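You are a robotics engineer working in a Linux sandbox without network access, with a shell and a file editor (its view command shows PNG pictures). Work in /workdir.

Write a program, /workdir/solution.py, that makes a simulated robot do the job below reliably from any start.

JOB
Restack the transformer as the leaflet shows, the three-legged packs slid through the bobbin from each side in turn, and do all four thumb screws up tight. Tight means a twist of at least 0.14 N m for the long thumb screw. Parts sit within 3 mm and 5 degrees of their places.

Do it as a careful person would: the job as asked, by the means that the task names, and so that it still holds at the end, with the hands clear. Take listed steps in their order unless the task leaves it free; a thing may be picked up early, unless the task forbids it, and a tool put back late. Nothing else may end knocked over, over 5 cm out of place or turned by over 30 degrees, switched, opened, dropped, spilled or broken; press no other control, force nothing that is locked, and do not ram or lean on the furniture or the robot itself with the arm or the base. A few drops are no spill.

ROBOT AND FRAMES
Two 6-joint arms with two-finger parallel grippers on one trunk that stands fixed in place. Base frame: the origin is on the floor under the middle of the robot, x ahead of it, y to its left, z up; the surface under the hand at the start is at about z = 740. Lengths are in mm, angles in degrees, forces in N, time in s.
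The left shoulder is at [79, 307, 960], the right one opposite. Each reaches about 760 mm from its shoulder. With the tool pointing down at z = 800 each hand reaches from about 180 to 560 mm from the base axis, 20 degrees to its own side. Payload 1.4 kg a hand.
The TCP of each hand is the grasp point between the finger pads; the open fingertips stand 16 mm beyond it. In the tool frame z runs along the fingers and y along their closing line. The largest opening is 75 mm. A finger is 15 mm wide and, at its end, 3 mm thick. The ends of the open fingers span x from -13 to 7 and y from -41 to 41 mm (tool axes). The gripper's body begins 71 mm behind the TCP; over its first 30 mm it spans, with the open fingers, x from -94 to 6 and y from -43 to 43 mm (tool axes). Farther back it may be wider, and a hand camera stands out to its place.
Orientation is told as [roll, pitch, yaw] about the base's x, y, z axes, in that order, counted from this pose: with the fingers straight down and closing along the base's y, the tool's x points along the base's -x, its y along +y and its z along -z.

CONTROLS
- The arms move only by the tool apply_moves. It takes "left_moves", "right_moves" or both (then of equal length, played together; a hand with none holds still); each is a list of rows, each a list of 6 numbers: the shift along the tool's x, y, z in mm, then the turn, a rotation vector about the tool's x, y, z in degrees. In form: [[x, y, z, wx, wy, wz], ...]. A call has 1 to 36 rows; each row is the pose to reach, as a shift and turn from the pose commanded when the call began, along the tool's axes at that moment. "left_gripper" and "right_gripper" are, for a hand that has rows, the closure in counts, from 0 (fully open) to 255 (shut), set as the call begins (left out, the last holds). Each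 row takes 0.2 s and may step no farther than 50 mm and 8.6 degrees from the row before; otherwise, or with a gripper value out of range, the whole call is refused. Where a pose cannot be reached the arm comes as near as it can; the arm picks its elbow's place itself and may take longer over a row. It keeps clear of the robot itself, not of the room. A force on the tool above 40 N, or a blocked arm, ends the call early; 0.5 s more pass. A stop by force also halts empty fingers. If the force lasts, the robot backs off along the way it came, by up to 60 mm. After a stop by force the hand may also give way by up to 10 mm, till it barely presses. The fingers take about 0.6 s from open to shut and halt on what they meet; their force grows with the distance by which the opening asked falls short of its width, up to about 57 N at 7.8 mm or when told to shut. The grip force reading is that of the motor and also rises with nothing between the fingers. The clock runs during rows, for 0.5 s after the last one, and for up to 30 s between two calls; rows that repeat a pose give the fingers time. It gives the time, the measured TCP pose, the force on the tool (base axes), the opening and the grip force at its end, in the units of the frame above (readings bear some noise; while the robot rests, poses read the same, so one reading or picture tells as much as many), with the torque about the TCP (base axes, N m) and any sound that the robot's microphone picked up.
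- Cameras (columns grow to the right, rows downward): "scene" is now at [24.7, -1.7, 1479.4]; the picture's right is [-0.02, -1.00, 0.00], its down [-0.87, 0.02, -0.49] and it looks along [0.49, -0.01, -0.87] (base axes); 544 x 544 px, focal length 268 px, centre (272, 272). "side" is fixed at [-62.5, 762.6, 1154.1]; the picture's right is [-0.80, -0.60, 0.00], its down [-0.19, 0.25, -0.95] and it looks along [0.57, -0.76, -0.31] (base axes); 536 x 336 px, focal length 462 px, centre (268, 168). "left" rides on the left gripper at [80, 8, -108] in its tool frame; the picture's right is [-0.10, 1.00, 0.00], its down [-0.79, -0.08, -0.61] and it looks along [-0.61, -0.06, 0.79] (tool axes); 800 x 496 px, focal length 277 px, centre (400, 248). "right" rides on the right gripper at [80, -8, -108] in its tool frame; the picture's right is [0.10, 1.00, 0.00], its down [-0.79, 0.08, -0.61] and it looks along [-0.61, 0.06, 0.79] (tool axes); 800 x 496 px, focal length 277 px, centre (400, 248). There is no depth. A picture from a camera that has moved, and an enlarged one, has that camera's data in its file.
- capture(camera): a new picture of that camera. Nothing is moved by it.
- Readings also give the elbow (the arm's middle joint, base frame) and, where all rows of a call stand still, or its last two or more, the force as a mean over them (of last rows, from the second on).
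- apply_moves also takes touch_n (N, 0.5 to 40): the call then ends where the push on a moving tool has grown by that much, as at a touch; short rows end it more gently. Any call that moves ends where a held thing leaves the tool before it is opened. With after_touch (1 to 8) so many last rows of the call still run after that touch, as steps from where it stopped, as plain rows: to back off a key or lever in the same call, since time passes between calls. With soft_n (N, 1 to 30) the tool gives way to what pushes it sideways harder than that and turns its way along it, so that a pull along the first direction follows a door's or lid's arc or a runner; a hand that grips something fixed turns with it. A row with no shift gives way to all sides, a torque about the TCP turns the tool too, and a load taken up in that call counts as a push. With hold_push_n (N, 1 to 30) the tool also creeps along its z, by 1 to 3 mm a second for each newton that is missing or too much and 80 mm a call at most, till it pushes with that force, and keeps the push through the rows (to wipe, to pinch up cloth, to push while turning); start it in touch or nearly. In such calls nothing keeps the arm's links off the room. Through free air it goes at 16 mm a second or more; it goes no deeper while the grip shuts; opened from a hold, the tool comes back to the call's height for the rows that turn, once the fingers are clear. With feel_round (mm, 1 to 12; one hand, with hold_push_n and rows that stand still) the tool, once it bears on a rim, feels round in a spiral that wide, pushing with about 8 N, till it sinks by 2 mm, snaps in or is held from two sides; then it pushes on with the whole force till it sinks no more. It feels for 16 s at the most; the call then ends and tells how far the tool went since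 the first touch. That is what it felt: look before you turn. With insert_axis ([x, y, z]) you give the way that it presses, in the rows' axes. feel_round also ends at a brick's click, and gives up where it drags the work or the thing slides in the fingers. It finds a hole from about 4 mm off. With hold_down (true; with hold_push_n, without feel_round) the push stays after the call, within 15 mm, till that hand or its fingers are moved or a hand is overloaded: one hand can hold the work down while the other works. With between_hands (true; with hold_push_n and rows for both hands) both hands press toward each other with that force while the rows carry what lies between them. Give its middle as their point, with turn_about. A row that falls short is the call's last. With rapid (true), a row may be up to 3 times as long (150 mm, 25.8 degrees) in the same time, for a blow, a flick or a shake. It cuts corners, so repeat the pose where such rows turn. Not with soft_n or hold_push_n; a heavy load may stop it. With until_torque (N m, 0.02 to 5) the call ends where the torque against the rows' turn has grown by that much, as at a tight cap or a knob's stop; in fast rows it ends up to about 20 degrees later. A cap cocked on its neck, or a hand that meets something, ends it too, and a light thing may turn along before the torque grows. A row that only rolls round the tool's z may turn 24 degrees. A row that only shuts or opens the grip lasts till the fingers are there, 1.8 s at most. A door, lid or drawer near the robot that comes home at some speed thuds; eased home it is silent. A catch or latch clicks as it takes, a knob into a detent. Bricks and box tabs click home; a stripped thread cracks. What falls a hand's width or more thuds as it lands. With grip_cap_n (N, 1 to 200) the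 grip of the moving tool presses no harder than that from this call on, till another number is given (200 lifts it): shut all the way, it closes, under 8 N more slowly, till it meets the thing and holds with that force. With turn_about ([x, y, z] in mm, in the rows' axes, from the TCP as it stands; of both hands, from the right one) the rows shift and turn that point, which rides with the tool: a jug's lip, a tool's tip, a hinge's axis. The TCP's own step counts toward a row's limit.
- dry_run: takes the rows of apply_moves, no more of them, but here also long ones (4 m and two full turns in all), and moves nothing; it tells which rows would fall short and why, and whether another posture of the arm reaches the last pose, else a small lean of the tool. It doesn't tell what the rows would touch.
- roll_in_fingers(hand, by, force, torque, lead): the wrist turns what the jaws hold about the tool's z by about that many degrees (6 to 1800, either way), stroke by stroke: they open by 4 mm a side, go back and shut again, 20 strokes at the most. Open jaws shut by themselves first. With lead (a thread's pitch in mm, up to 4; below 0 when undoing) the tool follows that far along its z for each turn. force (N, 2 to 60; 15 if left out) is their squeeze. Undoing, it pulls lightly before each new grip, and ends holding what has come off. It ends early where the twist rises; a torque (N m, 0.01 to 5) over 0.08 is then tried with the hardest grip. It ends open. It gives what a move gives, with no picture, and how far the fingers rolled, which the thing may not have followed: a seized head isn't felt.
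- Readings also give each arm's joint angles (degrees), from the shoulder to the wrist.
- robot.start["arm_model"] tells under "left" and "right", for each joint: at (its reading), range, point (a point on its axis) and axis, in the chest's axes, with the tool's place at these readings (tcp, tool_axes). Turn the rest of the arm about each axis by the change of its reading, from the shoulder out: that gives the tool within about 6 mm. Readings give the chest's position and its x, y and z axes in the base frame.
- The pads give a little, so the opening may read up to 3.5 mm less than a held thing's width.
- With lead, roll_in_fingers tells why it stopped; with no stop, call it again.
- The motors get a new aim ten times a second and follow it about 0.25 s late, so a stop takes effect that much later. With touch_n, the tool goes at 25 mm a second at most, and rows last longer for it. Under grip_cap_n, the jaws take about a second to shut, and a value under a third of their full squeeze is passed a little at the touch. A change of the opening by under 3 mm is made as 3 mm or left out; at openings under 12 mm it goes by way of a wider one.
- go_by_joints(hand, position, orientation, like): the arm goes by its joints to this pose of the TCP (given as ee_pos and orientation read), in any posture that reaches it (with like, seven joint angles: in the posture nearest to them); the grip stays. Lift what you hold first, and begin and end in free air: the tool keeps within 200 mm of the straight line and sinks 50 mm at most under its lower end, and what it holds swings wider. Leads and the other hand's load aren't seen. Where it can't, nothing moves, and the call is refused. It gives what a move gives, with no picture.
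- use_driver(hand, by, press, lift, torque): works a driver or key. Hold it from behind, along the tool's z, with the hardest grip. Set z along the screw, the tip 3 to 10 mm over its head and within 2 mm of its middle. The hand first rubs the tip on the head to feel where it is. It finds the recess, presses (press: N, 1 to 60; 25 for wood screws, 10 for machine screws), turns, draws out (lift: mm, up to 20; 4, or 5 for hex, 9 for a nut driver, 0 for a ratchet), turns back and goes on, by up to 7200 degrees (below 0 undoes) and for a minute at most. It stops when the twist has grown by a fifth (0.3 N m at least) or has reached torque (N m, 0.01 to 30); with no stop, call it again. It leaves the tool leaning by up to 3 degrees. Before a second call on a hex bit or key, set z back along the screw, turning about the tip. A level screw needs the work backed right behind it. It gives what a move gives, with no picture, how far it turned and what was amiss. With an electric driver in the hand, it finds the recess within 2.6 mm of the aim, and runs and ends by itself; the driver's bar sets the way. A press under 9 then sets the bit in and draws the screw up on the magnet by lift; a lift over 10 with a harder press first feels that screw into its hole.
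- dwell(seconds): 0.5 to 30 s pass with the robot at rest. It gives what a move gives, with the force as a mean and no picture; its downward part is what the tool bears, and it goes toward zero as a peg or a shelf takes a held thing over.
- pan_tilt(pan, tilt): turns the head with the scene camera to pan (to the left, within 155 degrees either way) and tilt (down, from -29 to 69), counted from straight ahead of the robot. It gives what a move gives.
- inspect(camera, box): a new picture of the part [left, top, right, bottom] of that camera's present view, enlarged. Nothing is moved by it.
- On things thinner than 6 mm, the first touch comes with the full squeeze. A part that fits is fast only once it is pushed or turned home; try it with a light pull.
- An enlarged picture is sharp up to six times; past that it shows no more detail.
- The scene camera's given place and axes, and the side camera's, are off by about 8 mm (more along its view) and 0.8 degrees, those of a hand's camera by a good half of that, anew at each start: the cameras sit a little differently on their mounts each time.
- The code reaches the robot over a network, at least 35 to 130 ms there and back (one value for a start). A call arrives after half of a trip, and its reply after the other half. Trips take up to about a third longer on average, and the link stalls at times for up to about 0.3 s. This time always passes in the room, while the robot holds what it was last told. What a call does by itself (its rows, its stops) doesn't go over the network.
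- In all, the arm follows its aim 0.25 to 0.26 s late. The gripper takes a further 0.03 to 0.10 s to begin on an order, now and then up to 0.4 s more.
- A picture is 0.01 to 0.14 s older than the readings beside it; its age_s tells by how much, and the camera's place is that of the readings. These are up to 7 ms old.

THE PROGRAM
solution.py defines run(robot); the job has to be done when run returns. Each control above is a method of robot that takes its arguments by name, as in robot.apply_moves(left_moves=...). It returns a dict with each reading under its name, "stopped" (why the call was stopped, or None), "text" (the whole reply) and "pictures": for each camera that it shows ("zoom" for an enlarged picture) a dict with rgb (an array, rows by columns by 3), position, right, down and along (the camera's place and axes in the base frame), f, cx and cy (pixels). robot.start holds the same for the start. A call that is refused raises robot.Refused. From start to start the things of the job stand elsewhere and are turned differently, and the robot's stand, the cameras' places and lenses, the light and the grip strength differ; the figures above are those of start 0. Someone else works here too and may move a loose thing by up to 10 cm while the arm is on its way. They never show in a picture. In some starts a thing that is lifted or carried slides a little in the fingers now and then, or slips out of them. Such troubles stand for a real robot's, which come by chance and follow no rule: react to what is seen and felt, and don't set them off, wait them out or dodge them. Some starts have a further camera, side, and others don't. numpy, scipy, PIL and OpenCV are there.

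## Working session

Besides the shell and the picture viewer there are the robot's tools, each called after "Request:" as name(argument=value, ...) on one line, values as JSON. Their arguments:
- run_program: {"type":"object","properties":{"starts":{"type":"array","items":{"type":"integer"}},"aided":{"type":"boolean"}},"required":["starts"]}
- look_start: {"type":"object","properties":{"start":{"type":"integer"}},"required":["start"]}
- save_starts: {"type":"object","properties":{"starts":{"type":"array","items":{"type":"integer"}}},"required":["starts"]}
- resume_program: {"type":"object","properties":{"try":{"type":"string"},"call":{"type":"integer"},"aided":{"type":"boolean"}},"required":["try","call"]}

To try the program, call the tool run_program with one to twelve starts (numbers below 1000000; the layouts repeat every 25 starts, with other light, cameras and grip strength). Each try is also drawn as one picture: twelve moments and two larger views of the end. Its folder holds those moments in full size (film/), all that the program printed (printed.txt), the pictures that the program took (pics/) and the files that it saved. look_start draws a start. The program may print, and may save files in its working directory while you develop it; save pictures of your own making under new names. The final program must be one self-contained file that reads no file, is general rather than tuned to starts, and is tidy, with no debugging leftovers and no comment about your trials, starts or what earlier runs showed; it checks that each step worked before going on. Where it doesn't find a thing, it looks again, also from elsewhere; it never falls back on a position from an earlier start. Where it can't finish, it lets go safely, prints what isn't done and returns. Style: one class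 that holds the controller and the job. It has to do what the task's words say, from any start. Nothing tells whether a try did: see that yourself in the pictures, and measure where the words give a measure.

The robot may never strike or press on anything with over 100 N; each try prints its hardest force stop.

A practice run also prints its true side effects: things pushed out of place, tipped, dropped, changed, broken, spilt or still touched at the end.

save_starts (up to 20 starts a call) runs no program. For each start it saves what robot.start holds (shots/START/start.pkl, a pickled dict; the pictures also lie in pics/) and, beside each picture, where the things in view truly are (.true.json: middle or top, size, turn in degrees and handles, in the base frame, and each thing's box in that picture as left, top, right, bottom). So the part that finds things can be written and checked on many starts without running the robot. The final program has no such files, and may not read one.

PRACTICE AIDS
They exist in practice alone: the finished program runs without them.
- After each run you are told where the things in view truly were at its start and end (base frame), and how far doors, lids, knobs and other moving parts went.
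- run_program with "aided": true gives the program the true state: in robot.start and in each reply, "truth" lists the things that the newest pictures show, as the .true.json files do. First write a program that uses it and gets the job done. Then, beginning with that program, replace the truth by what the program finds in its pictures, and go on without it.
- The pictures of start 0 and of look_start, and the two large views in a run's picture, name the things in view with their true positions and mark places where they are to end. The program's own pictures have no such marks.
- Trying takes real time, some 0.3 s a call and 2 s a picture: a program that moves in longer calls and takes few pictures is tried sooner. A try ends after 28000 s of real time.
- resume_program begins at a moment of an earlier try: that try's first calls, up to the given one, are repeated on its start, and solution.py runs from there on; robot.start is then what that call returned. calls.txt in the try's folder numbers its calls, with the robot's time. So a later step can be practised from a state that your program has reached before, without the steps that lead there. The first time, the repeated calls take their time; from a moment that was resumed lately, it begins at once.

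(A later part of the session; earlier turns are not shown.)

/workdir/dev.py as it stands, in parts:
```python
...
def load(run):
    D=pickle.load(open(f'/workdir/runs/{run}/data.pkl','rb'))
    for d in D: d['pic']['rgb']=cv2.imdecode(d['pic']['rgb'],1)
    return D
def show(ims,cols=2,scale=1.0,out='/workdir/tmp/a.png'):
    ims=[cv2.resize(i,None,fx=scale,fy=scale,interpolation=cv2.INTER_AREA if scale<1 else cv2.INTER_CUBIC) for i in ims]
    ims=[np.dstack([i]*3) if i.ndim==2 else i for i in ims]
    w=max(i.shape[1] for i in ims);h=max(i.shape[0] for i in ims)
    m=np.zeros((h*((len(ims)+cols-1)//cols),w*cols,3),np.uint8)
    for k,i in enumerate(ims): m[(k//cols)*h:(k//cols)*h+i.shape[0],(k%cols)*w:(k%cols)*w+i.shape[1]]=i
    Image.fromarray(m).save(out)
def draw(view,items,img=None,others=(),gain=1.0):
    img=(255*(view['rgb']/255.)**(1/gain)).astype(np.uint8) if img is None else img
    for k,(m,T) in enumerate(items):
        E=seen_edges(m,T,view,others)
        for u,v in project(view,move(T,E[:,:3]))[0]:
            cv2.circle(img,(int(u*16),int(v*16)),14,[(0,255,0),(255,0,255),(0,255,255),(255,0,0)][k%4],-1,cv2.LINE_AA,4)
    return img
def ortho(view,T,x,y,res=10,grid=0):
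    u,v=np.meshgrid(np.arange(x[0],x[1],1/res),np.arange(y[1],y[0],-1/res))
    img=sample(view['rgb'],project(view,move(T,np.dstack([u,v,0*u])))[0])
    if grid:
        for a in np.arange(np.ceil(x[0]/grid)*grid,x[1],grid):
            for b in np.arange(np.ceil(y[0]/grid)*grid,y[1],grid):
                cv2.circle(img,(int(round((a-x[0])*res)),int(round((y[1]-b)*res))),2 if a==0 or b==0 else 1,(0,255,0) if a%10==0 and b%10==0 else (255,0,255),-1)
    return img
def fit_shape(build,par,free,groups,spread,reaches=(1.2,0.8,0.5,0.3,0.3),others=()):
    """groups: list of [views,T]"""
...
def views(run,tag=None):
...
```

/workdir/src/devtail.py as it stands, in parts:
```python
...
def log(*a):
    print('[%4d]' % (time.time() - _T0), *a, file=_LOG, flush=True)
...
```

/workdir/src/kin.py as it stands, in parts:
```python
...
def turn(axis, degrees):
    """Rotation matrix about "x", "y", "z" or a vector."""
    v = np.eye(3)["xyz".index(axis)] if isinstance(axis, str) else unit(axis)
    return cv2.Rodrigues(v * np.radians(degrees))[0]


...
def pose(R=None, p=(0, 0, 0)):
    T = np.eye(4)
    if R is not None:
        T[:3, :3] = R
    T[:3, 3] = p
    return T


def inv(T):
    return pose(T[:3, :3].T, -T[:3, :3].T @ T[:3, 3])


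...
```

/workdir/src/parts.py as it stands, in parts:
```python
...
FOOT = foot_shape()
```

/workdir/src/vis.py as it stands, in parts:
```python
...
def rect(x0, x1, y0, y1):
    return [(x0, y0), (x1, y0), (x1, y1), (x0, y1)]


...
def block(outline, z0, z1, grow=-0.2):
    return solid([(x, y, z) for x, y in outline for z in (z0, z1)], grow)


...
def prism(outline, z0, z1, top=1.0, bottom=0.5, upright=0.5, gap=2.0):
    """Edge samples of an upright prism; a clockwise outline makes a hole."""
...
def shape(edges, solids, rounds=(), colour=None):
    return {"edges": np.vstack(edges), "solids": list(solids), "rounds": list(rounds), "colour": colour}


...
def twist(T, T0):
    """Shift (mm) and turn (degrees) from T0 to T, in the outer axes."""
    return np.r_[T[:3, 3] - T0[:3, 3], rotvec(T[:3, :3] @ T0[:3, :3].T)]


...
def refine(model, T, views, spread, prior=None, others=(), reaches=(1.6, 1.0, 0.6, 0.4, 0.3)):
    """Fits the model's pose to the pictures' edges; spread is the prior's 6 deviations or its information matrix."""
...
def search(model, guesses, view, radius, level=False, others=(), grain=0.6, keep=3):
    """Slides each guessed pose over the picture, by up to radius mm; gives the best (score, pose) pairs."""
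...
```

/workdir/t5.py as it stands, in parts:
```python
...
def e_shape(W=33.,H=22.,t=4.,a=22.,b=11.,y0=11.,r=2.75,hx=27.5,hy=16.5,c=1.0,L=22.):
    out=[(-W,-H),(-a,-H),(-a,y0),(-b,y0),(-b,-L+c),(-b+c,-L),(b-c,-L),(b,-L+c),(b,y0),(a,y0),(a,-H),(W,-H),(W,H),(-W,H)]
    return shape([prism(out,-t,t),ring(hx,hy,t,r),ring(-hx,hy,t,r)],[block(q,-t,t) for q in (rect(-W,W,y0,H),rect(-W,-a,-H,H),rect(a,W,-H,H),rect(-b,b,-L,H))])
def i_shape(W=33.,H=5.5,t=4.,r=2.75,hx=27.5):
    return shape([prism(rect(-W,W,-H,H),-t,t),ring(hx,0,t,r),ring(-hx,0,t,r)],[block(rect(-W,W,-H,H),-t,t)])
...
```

View /workdir/tmp/a.png

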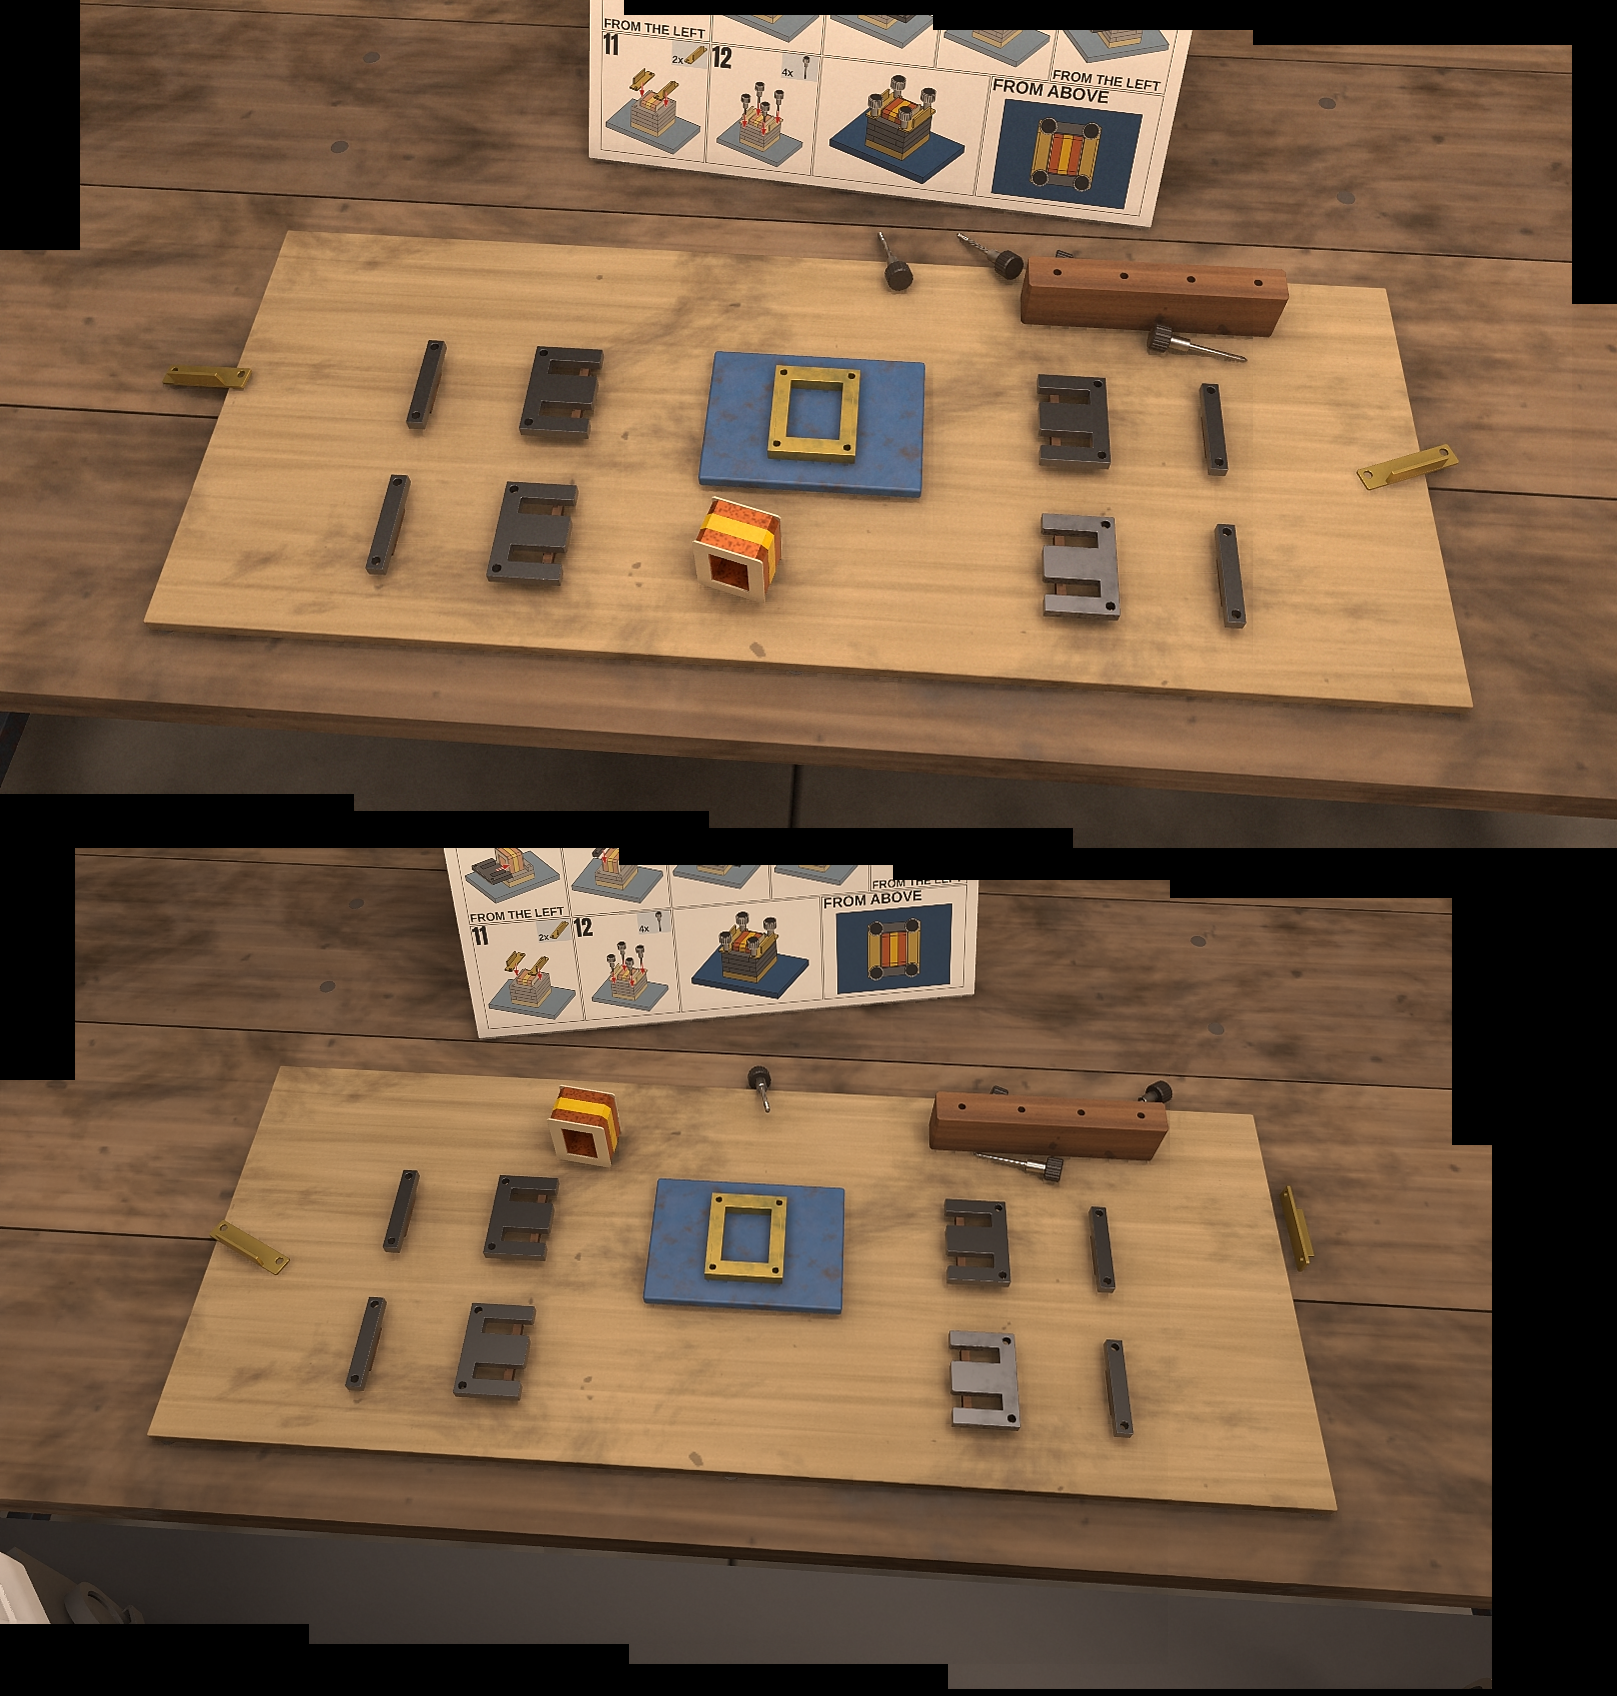

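```bash
cd /workdir && cat > t9.py <<'EOF'
from dev import *
from t5 import *
import inspect as ins
V=pickle.load(open('tmp/mosaics.pkl','rb'))
Fs=[(510,30,774),(410,30,774),(410,-70,774)]
def fix_shape(x0=-165.1,x1=145.1,y0=-390.1,y1=390.1,a=106.1,b=128.1,c=-275.1,d=-125.1,h=19.1):
    return shape([FOOT['edges'],prism(rect(x0,x1,y0,y1),-34,-22,1,.3,0,6.1),prism(rect(a,b,c,d),-22,h,1,1,1,3.1)],FOOT['solids']+[block(rect(x0,x1,y0,y1),-34,-22),block(rect(a,b,c,d),-22,h)])
ims=[];G=[]
for v,F in zip(V,Fs):
    v['T']=pose(None,-np.array(F))@v['T']
    f=max([refine(FOOT,T,[v],[20,20,20,.6,.6,1],np.eye(4),reaches=(3,2,1.5,1,.6,.4)) for s,T in search(FOOT,[np.eye(4)],v,30,grain=1.0)],key=lambda f:f['match'])
    v['T']=inv(f['T'])@v['T']; print(f['match'],twist(f['T'],np.eye(4)))
    G.append([[v],np.eye(4)])
par={k:p.default for k,p in ins.signature(fix_shape).parameters.items()}
par=fit_shape(fix_shape,par,list(par),G,[3,3,5,.5,.5,.5],reaches=(8,8,6,4,3,2,1.5,1,1))
for g in G: print(twist(g[1],np.eye(4)))
show([draw(G[0][0][0],[(fix_shape(**par),G[0][1])])[150:450,500:1500],ortho(V[0],pose(None,(0,0,-34)),(100,330),(-250,250),2,10).transpose(1,0,2)[::-1],ortho(V[2],pose(None,(0,0,-34)),(100,330),(-250,250),2,10).transpose(1,0,2)[::-1]],1)
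# pack dims with the hole spacing as the scale
allV=[v for r in ('007_start4','007_start8') for v in views(r,'part')]
def groups(name,M,angles):
    G=[]
    for v in allV:
        if name in v['tag']:
            c=search(M,[pose(turn('z',v['truth']['yaw']+a+d),v['X']) for a in angles for d in (-3,0,3)],v,14,keep=2)
            G.append([[v],max([refine(M,T,[v],[8]*6,reaches=(2,1.5,1,.6,.4)) for s,T in c],key=lambda f:f['match'])['T']])
    return G
p=dict(W=32.9,H=21.87,t=3.86,a=22.13,b=10.83,y0=11.11,r=2.75,hx=27.5,hy=16.5,c=1.03,L=21.8)
G=groups('three',e_shape(**p),(90,270)); fit_shape(e_shape,p,[k for k in p if k!='hx'],G,[8]*6,reaches=(.6,.5,.4,.3,.3)); print(np.mean([g[1][:3,3]-g[0][0]['X'] for g in G],0))
p=dict(W=32.9,H=5.24,t=3.86,r=2.75,hx=27.5)
G=groups('straigh',i_shape(**p),(90,)); fit_shape(i_shape,p,[k for k in p if k!='hx'],G,[8]*6,reaches=(.6,.5,.4,.3,.3)); print(np.mean([g[1][:3,3]-g[0][0]['X'] for g in G],0))
EOF
python3 t9.py
```

```text
0.772624758253415 [-9.15 -0.8   1.02  0.04  0.23 -0.4 ]
0.7919946883999316 [ 0.86  3.89 15.76 -0.03 -0.19  0.4 ]
0.7929738201351407 [  5.14  13.39 -24.66   0.21  -0.14  -0.17]
{'x0': -165.29, 'x1': 144.2, 'y0': -389.84, 'y1': 389.84, 'a': 106.34, 'b': 125.51, 'c': -275.96, 'd': -125.67, 'h': 17.26} match 0.66
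[-0.46 -0.03  0.63 -0.08  0.22 -0.07]
[-0.1  -0.01  0.32 -0.19  0.02 -0.03]
[-0.4   0.05  0.84  0.49  0.11  0.05]
{'W': 32.92, 'H': 21.91, 't': 3.81, 'a': 22.16, 'b': 10.84, 'y0': 11.15, 'r': 2.75, 'hy': 16.53, 'c': 1.12, 'L': 21.92} match 0.716
[-0.74 -0.28 -1.84]
{'W': 32.89, 'H': 5.22, 't': 3.84, 'r': 2.73} match 0.775
[-0.66  0.12 -1.94]
```

View /workdir/tmp/a.png

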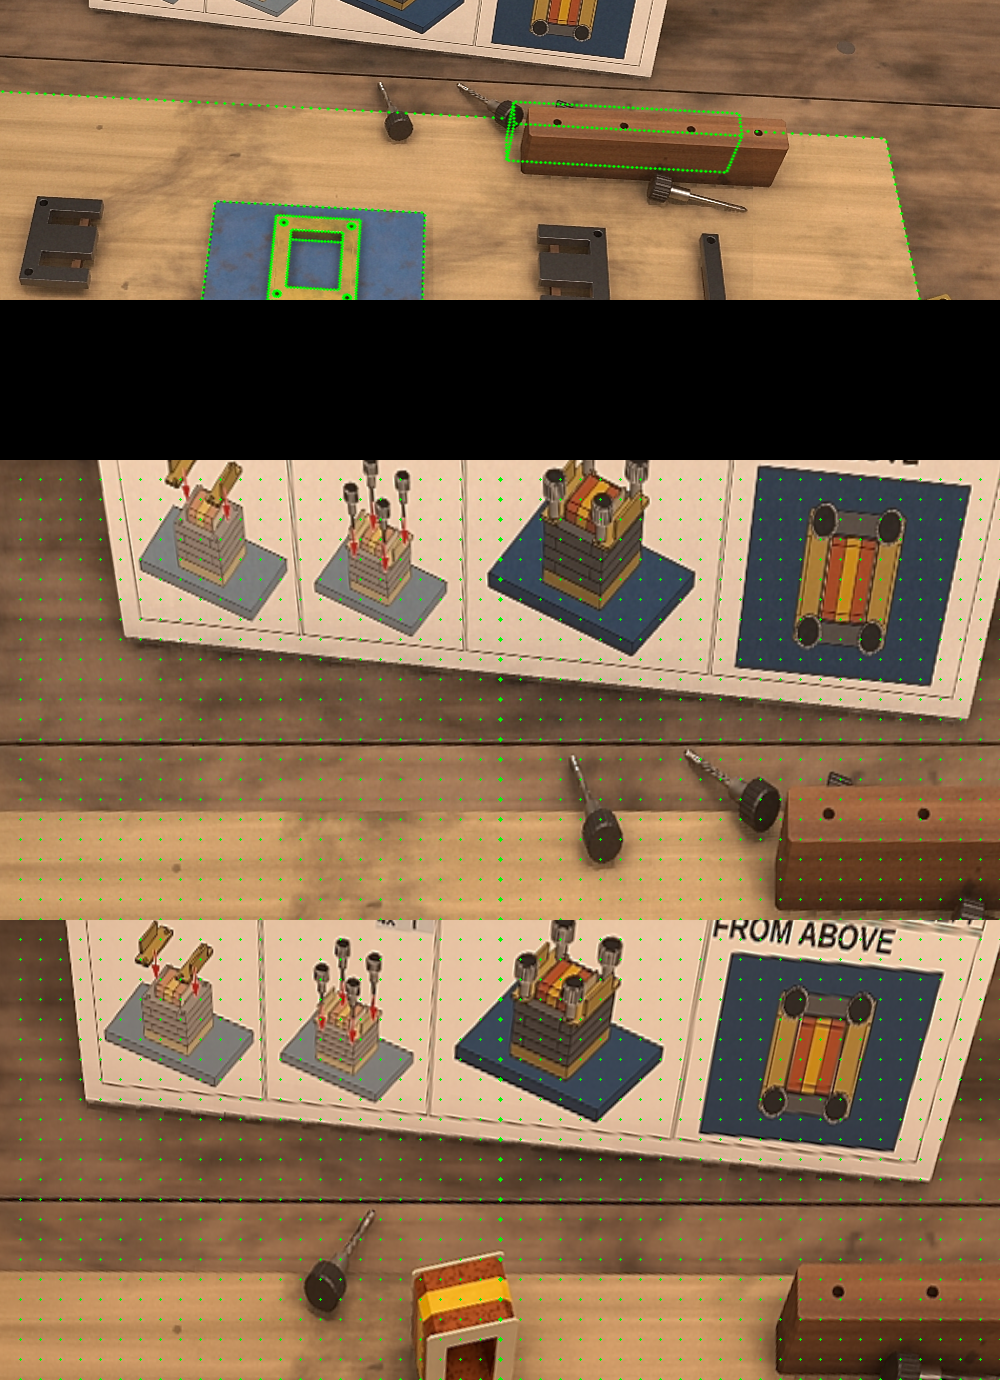

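```bash
cd /workdir && cat > t9.py <<'EOF'
from dev import *
from t5 import *
import inspect as ins
V=pickle.load(open('tmp/mosaics.pkl','rb'))
Fs=[(510,30,774),(410,30,774),(410,-70,774)]
def fix_shape(x0=-165.1,x1=145.1,y0=-390.1,y1=390.1,a=98.1,b=122.1,c=-305.1,d=-135.1,h=18.1):
    return shape([FOOT['edges'],prism(rect(x0,x1,y0,y1),-34,-22,1,.3,0,6.1),prism(rect(a,b,c,d),-22,h,1,1,1,3.1)],FOOT['solids']+[block(rect(x0,x1,y0,y1),-34,-22),block(rect(a,b,c,d),-22,h)])
G=[]
for v,F in zip(V,Fs):
    v['T']=pose(None,-np.array(F))@v['T']
    f=max([refine(FOOT,T,[v],[20,20,20,.6,.6,1],np.eye(4),reaches=(3,2,1.5,1,.6,.4)) for s,T in search(FOOT,[np.eye(4)],v,30,grain=1.0)],key=lambda f:f['match'])
    v['T']=inv(f['T'])@v['T']
    G.append([[v],np.eye(4)])
par={k:p.default for k,p in ins.signature(fix_shape).parameters.items()}
par=fit_shape(fix_shape,par,list(par),G,[3,3,5,.5,.5,.5],reaches=(5,4,3,2,1.5,1,1))
for g in G: g[0][0]['T']=inv(g[1])@g[0][0]['T']; g[0][0]['cache']={}
pickle.dump(V,open('tmp/mosaics2.pkl','wb'))
def uvl(img,wood):
    L=np.log((img+2.)/(wood+2.)); return np.stack([L[...,0]-L[...,1],L[...,2]-L[...,1],L[...,1]],-1)
v=V[0]; img=cv2.GaussianBlur(v['rgb'],(0,0),1.5); wood=np.median(img[500:600,830:1000].reshape(-1,3),0); print(wood)
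for n,(x,y) in dict(board=(400,280),stain=(690,305),table=(200,300),tdark=(480,85),E=(570,390),Ebright=(1075,565),Eside=(1075,466),head=(897,275),head2=(1160,340),collar=(1178,344),blue=(730,430),brass=(777,415),bracket=(1390,474),bracket2=(190,378),fin=(1420,466),tape=(735,525),copper=(740,510),flange=(705,560),rack=(1150,278),rackside=(1150,315),paper=(850,180),knot=(757,649),nail=(339,147),edge=(700,655),shadow=(1070,470)).items(): print(n,uvl(img[y,x],wood),end='; ')
print()
W=views('007_start4','part')
for k,pts in ((12,dict(wood=(200,350),table=(650,300),brk=(430,200),fin=(375,220))),(21,dict(wood=(150,300),brk=(440,110),table=(500,400))),(36,dict(wood=(150,300),head=(250,170),collar=(330,195),shank=(430,232),I=(590,420)))):
    v=W[k]; img=cv2.GaussianBlur(v['rgb'],(0,0),2); x,y=pts['wood']; wood=img[y,x].astype(float); print(v['tag'],wood,[(n,uvl(img[y,x],wood)) for n,(x,y) in pts.items() if n!='wood'])
ims=[]
for v in V[:1]:
    img=cv2.GaussianBlur(v['rgb'],(0,0),1.0); wood=np.median(img[500:600,830:1000].reshape(-1,3),0); U=uvl(img,wood)[200:720]
    ims+=[np.clip(128+U[...,0]*300,0,255).astype(np.uint8),np.clip(128+U[...,1]*200,0,255).astype(np.uint8)]
show(ims+[draw(V[0],[(fix_shape(**par),np.eye(4))])[200:450]],1,.8)
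EOF
python3 t9.py
```

```text
{'x0': -165.3, 'x1': 144.2, 'y0': -389.87, 'y1': 389.86, 'a': 95.29, 'b': 121.29, 'c': -304.23, 'd': -135.56, 'h': 18.42} match 0.763
[211. 163. 111.]
board [ 0.    0.   -0.04]; stain [ 0.02 -0.01 -0.23]; table [ 0.05  0.05 -0.37]; tdark [ 0.07  0.07 -0.84]; E [-0.13  0.27 -1.03]; Ebright [-0.15  0.31 -0.25]; Eside [ 0.    0.05 -0.84]; head [ 0.04  0.05 -1.26]; head2 [-0.05  0.21 -0.93]; collar [-0.07  0.17 -0.41]; blue [-0.48  0.61 -0.44]; brass [-0.03 -0.36 -0.04]; bracket [ 0.07 -0.54 -0.42]; bracket2 [ 0.12 -0.57 -0.9 ]; fin [ 0.04 -0.4  -0.36]; tape [-0.03 -0.9   0.21]; copper [ 0.45 -0.36 -0.41]; flange [ 0.01 -0.   -0.22]; rack [ 0.17 -0.04 -0.47]; rackside [ 0.22 -0.14 -1.15]; paper [-0.1   0.22  0.01]; knot [ 0.02  0.02 -0.26]; nail [-0.05  0.2  -0.8 ]; edge [ 0.   -0.01 -0.03]; shadow [ 0.04 -0.01 -0.84]; 
part clamp bracket [170. 128.  85.] [('table', array([ 0.04,  0.06, -0.59])), ('brk', array([ 0.01, -0.38, -0.32])), ('fin', array([ 0.03, -0.42, -0.41]))]
part three-legged core pack [173. 134.  91.] [('brk', array([ 0.04,  0.01, -1.25])), ('table', array([ 0.03, -0.  , -0.13]))]
part long thumb screw [77. 60. 47.] [('head', array([ 0.09, -0.01, -0.79])), ('collar', array([-0.  ,  0.03, -0.63])), ('shank', array([ 0.05, -0.1 , -0.16])), ('I', array([ 0.04, -0.03,  0.36]))]
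```

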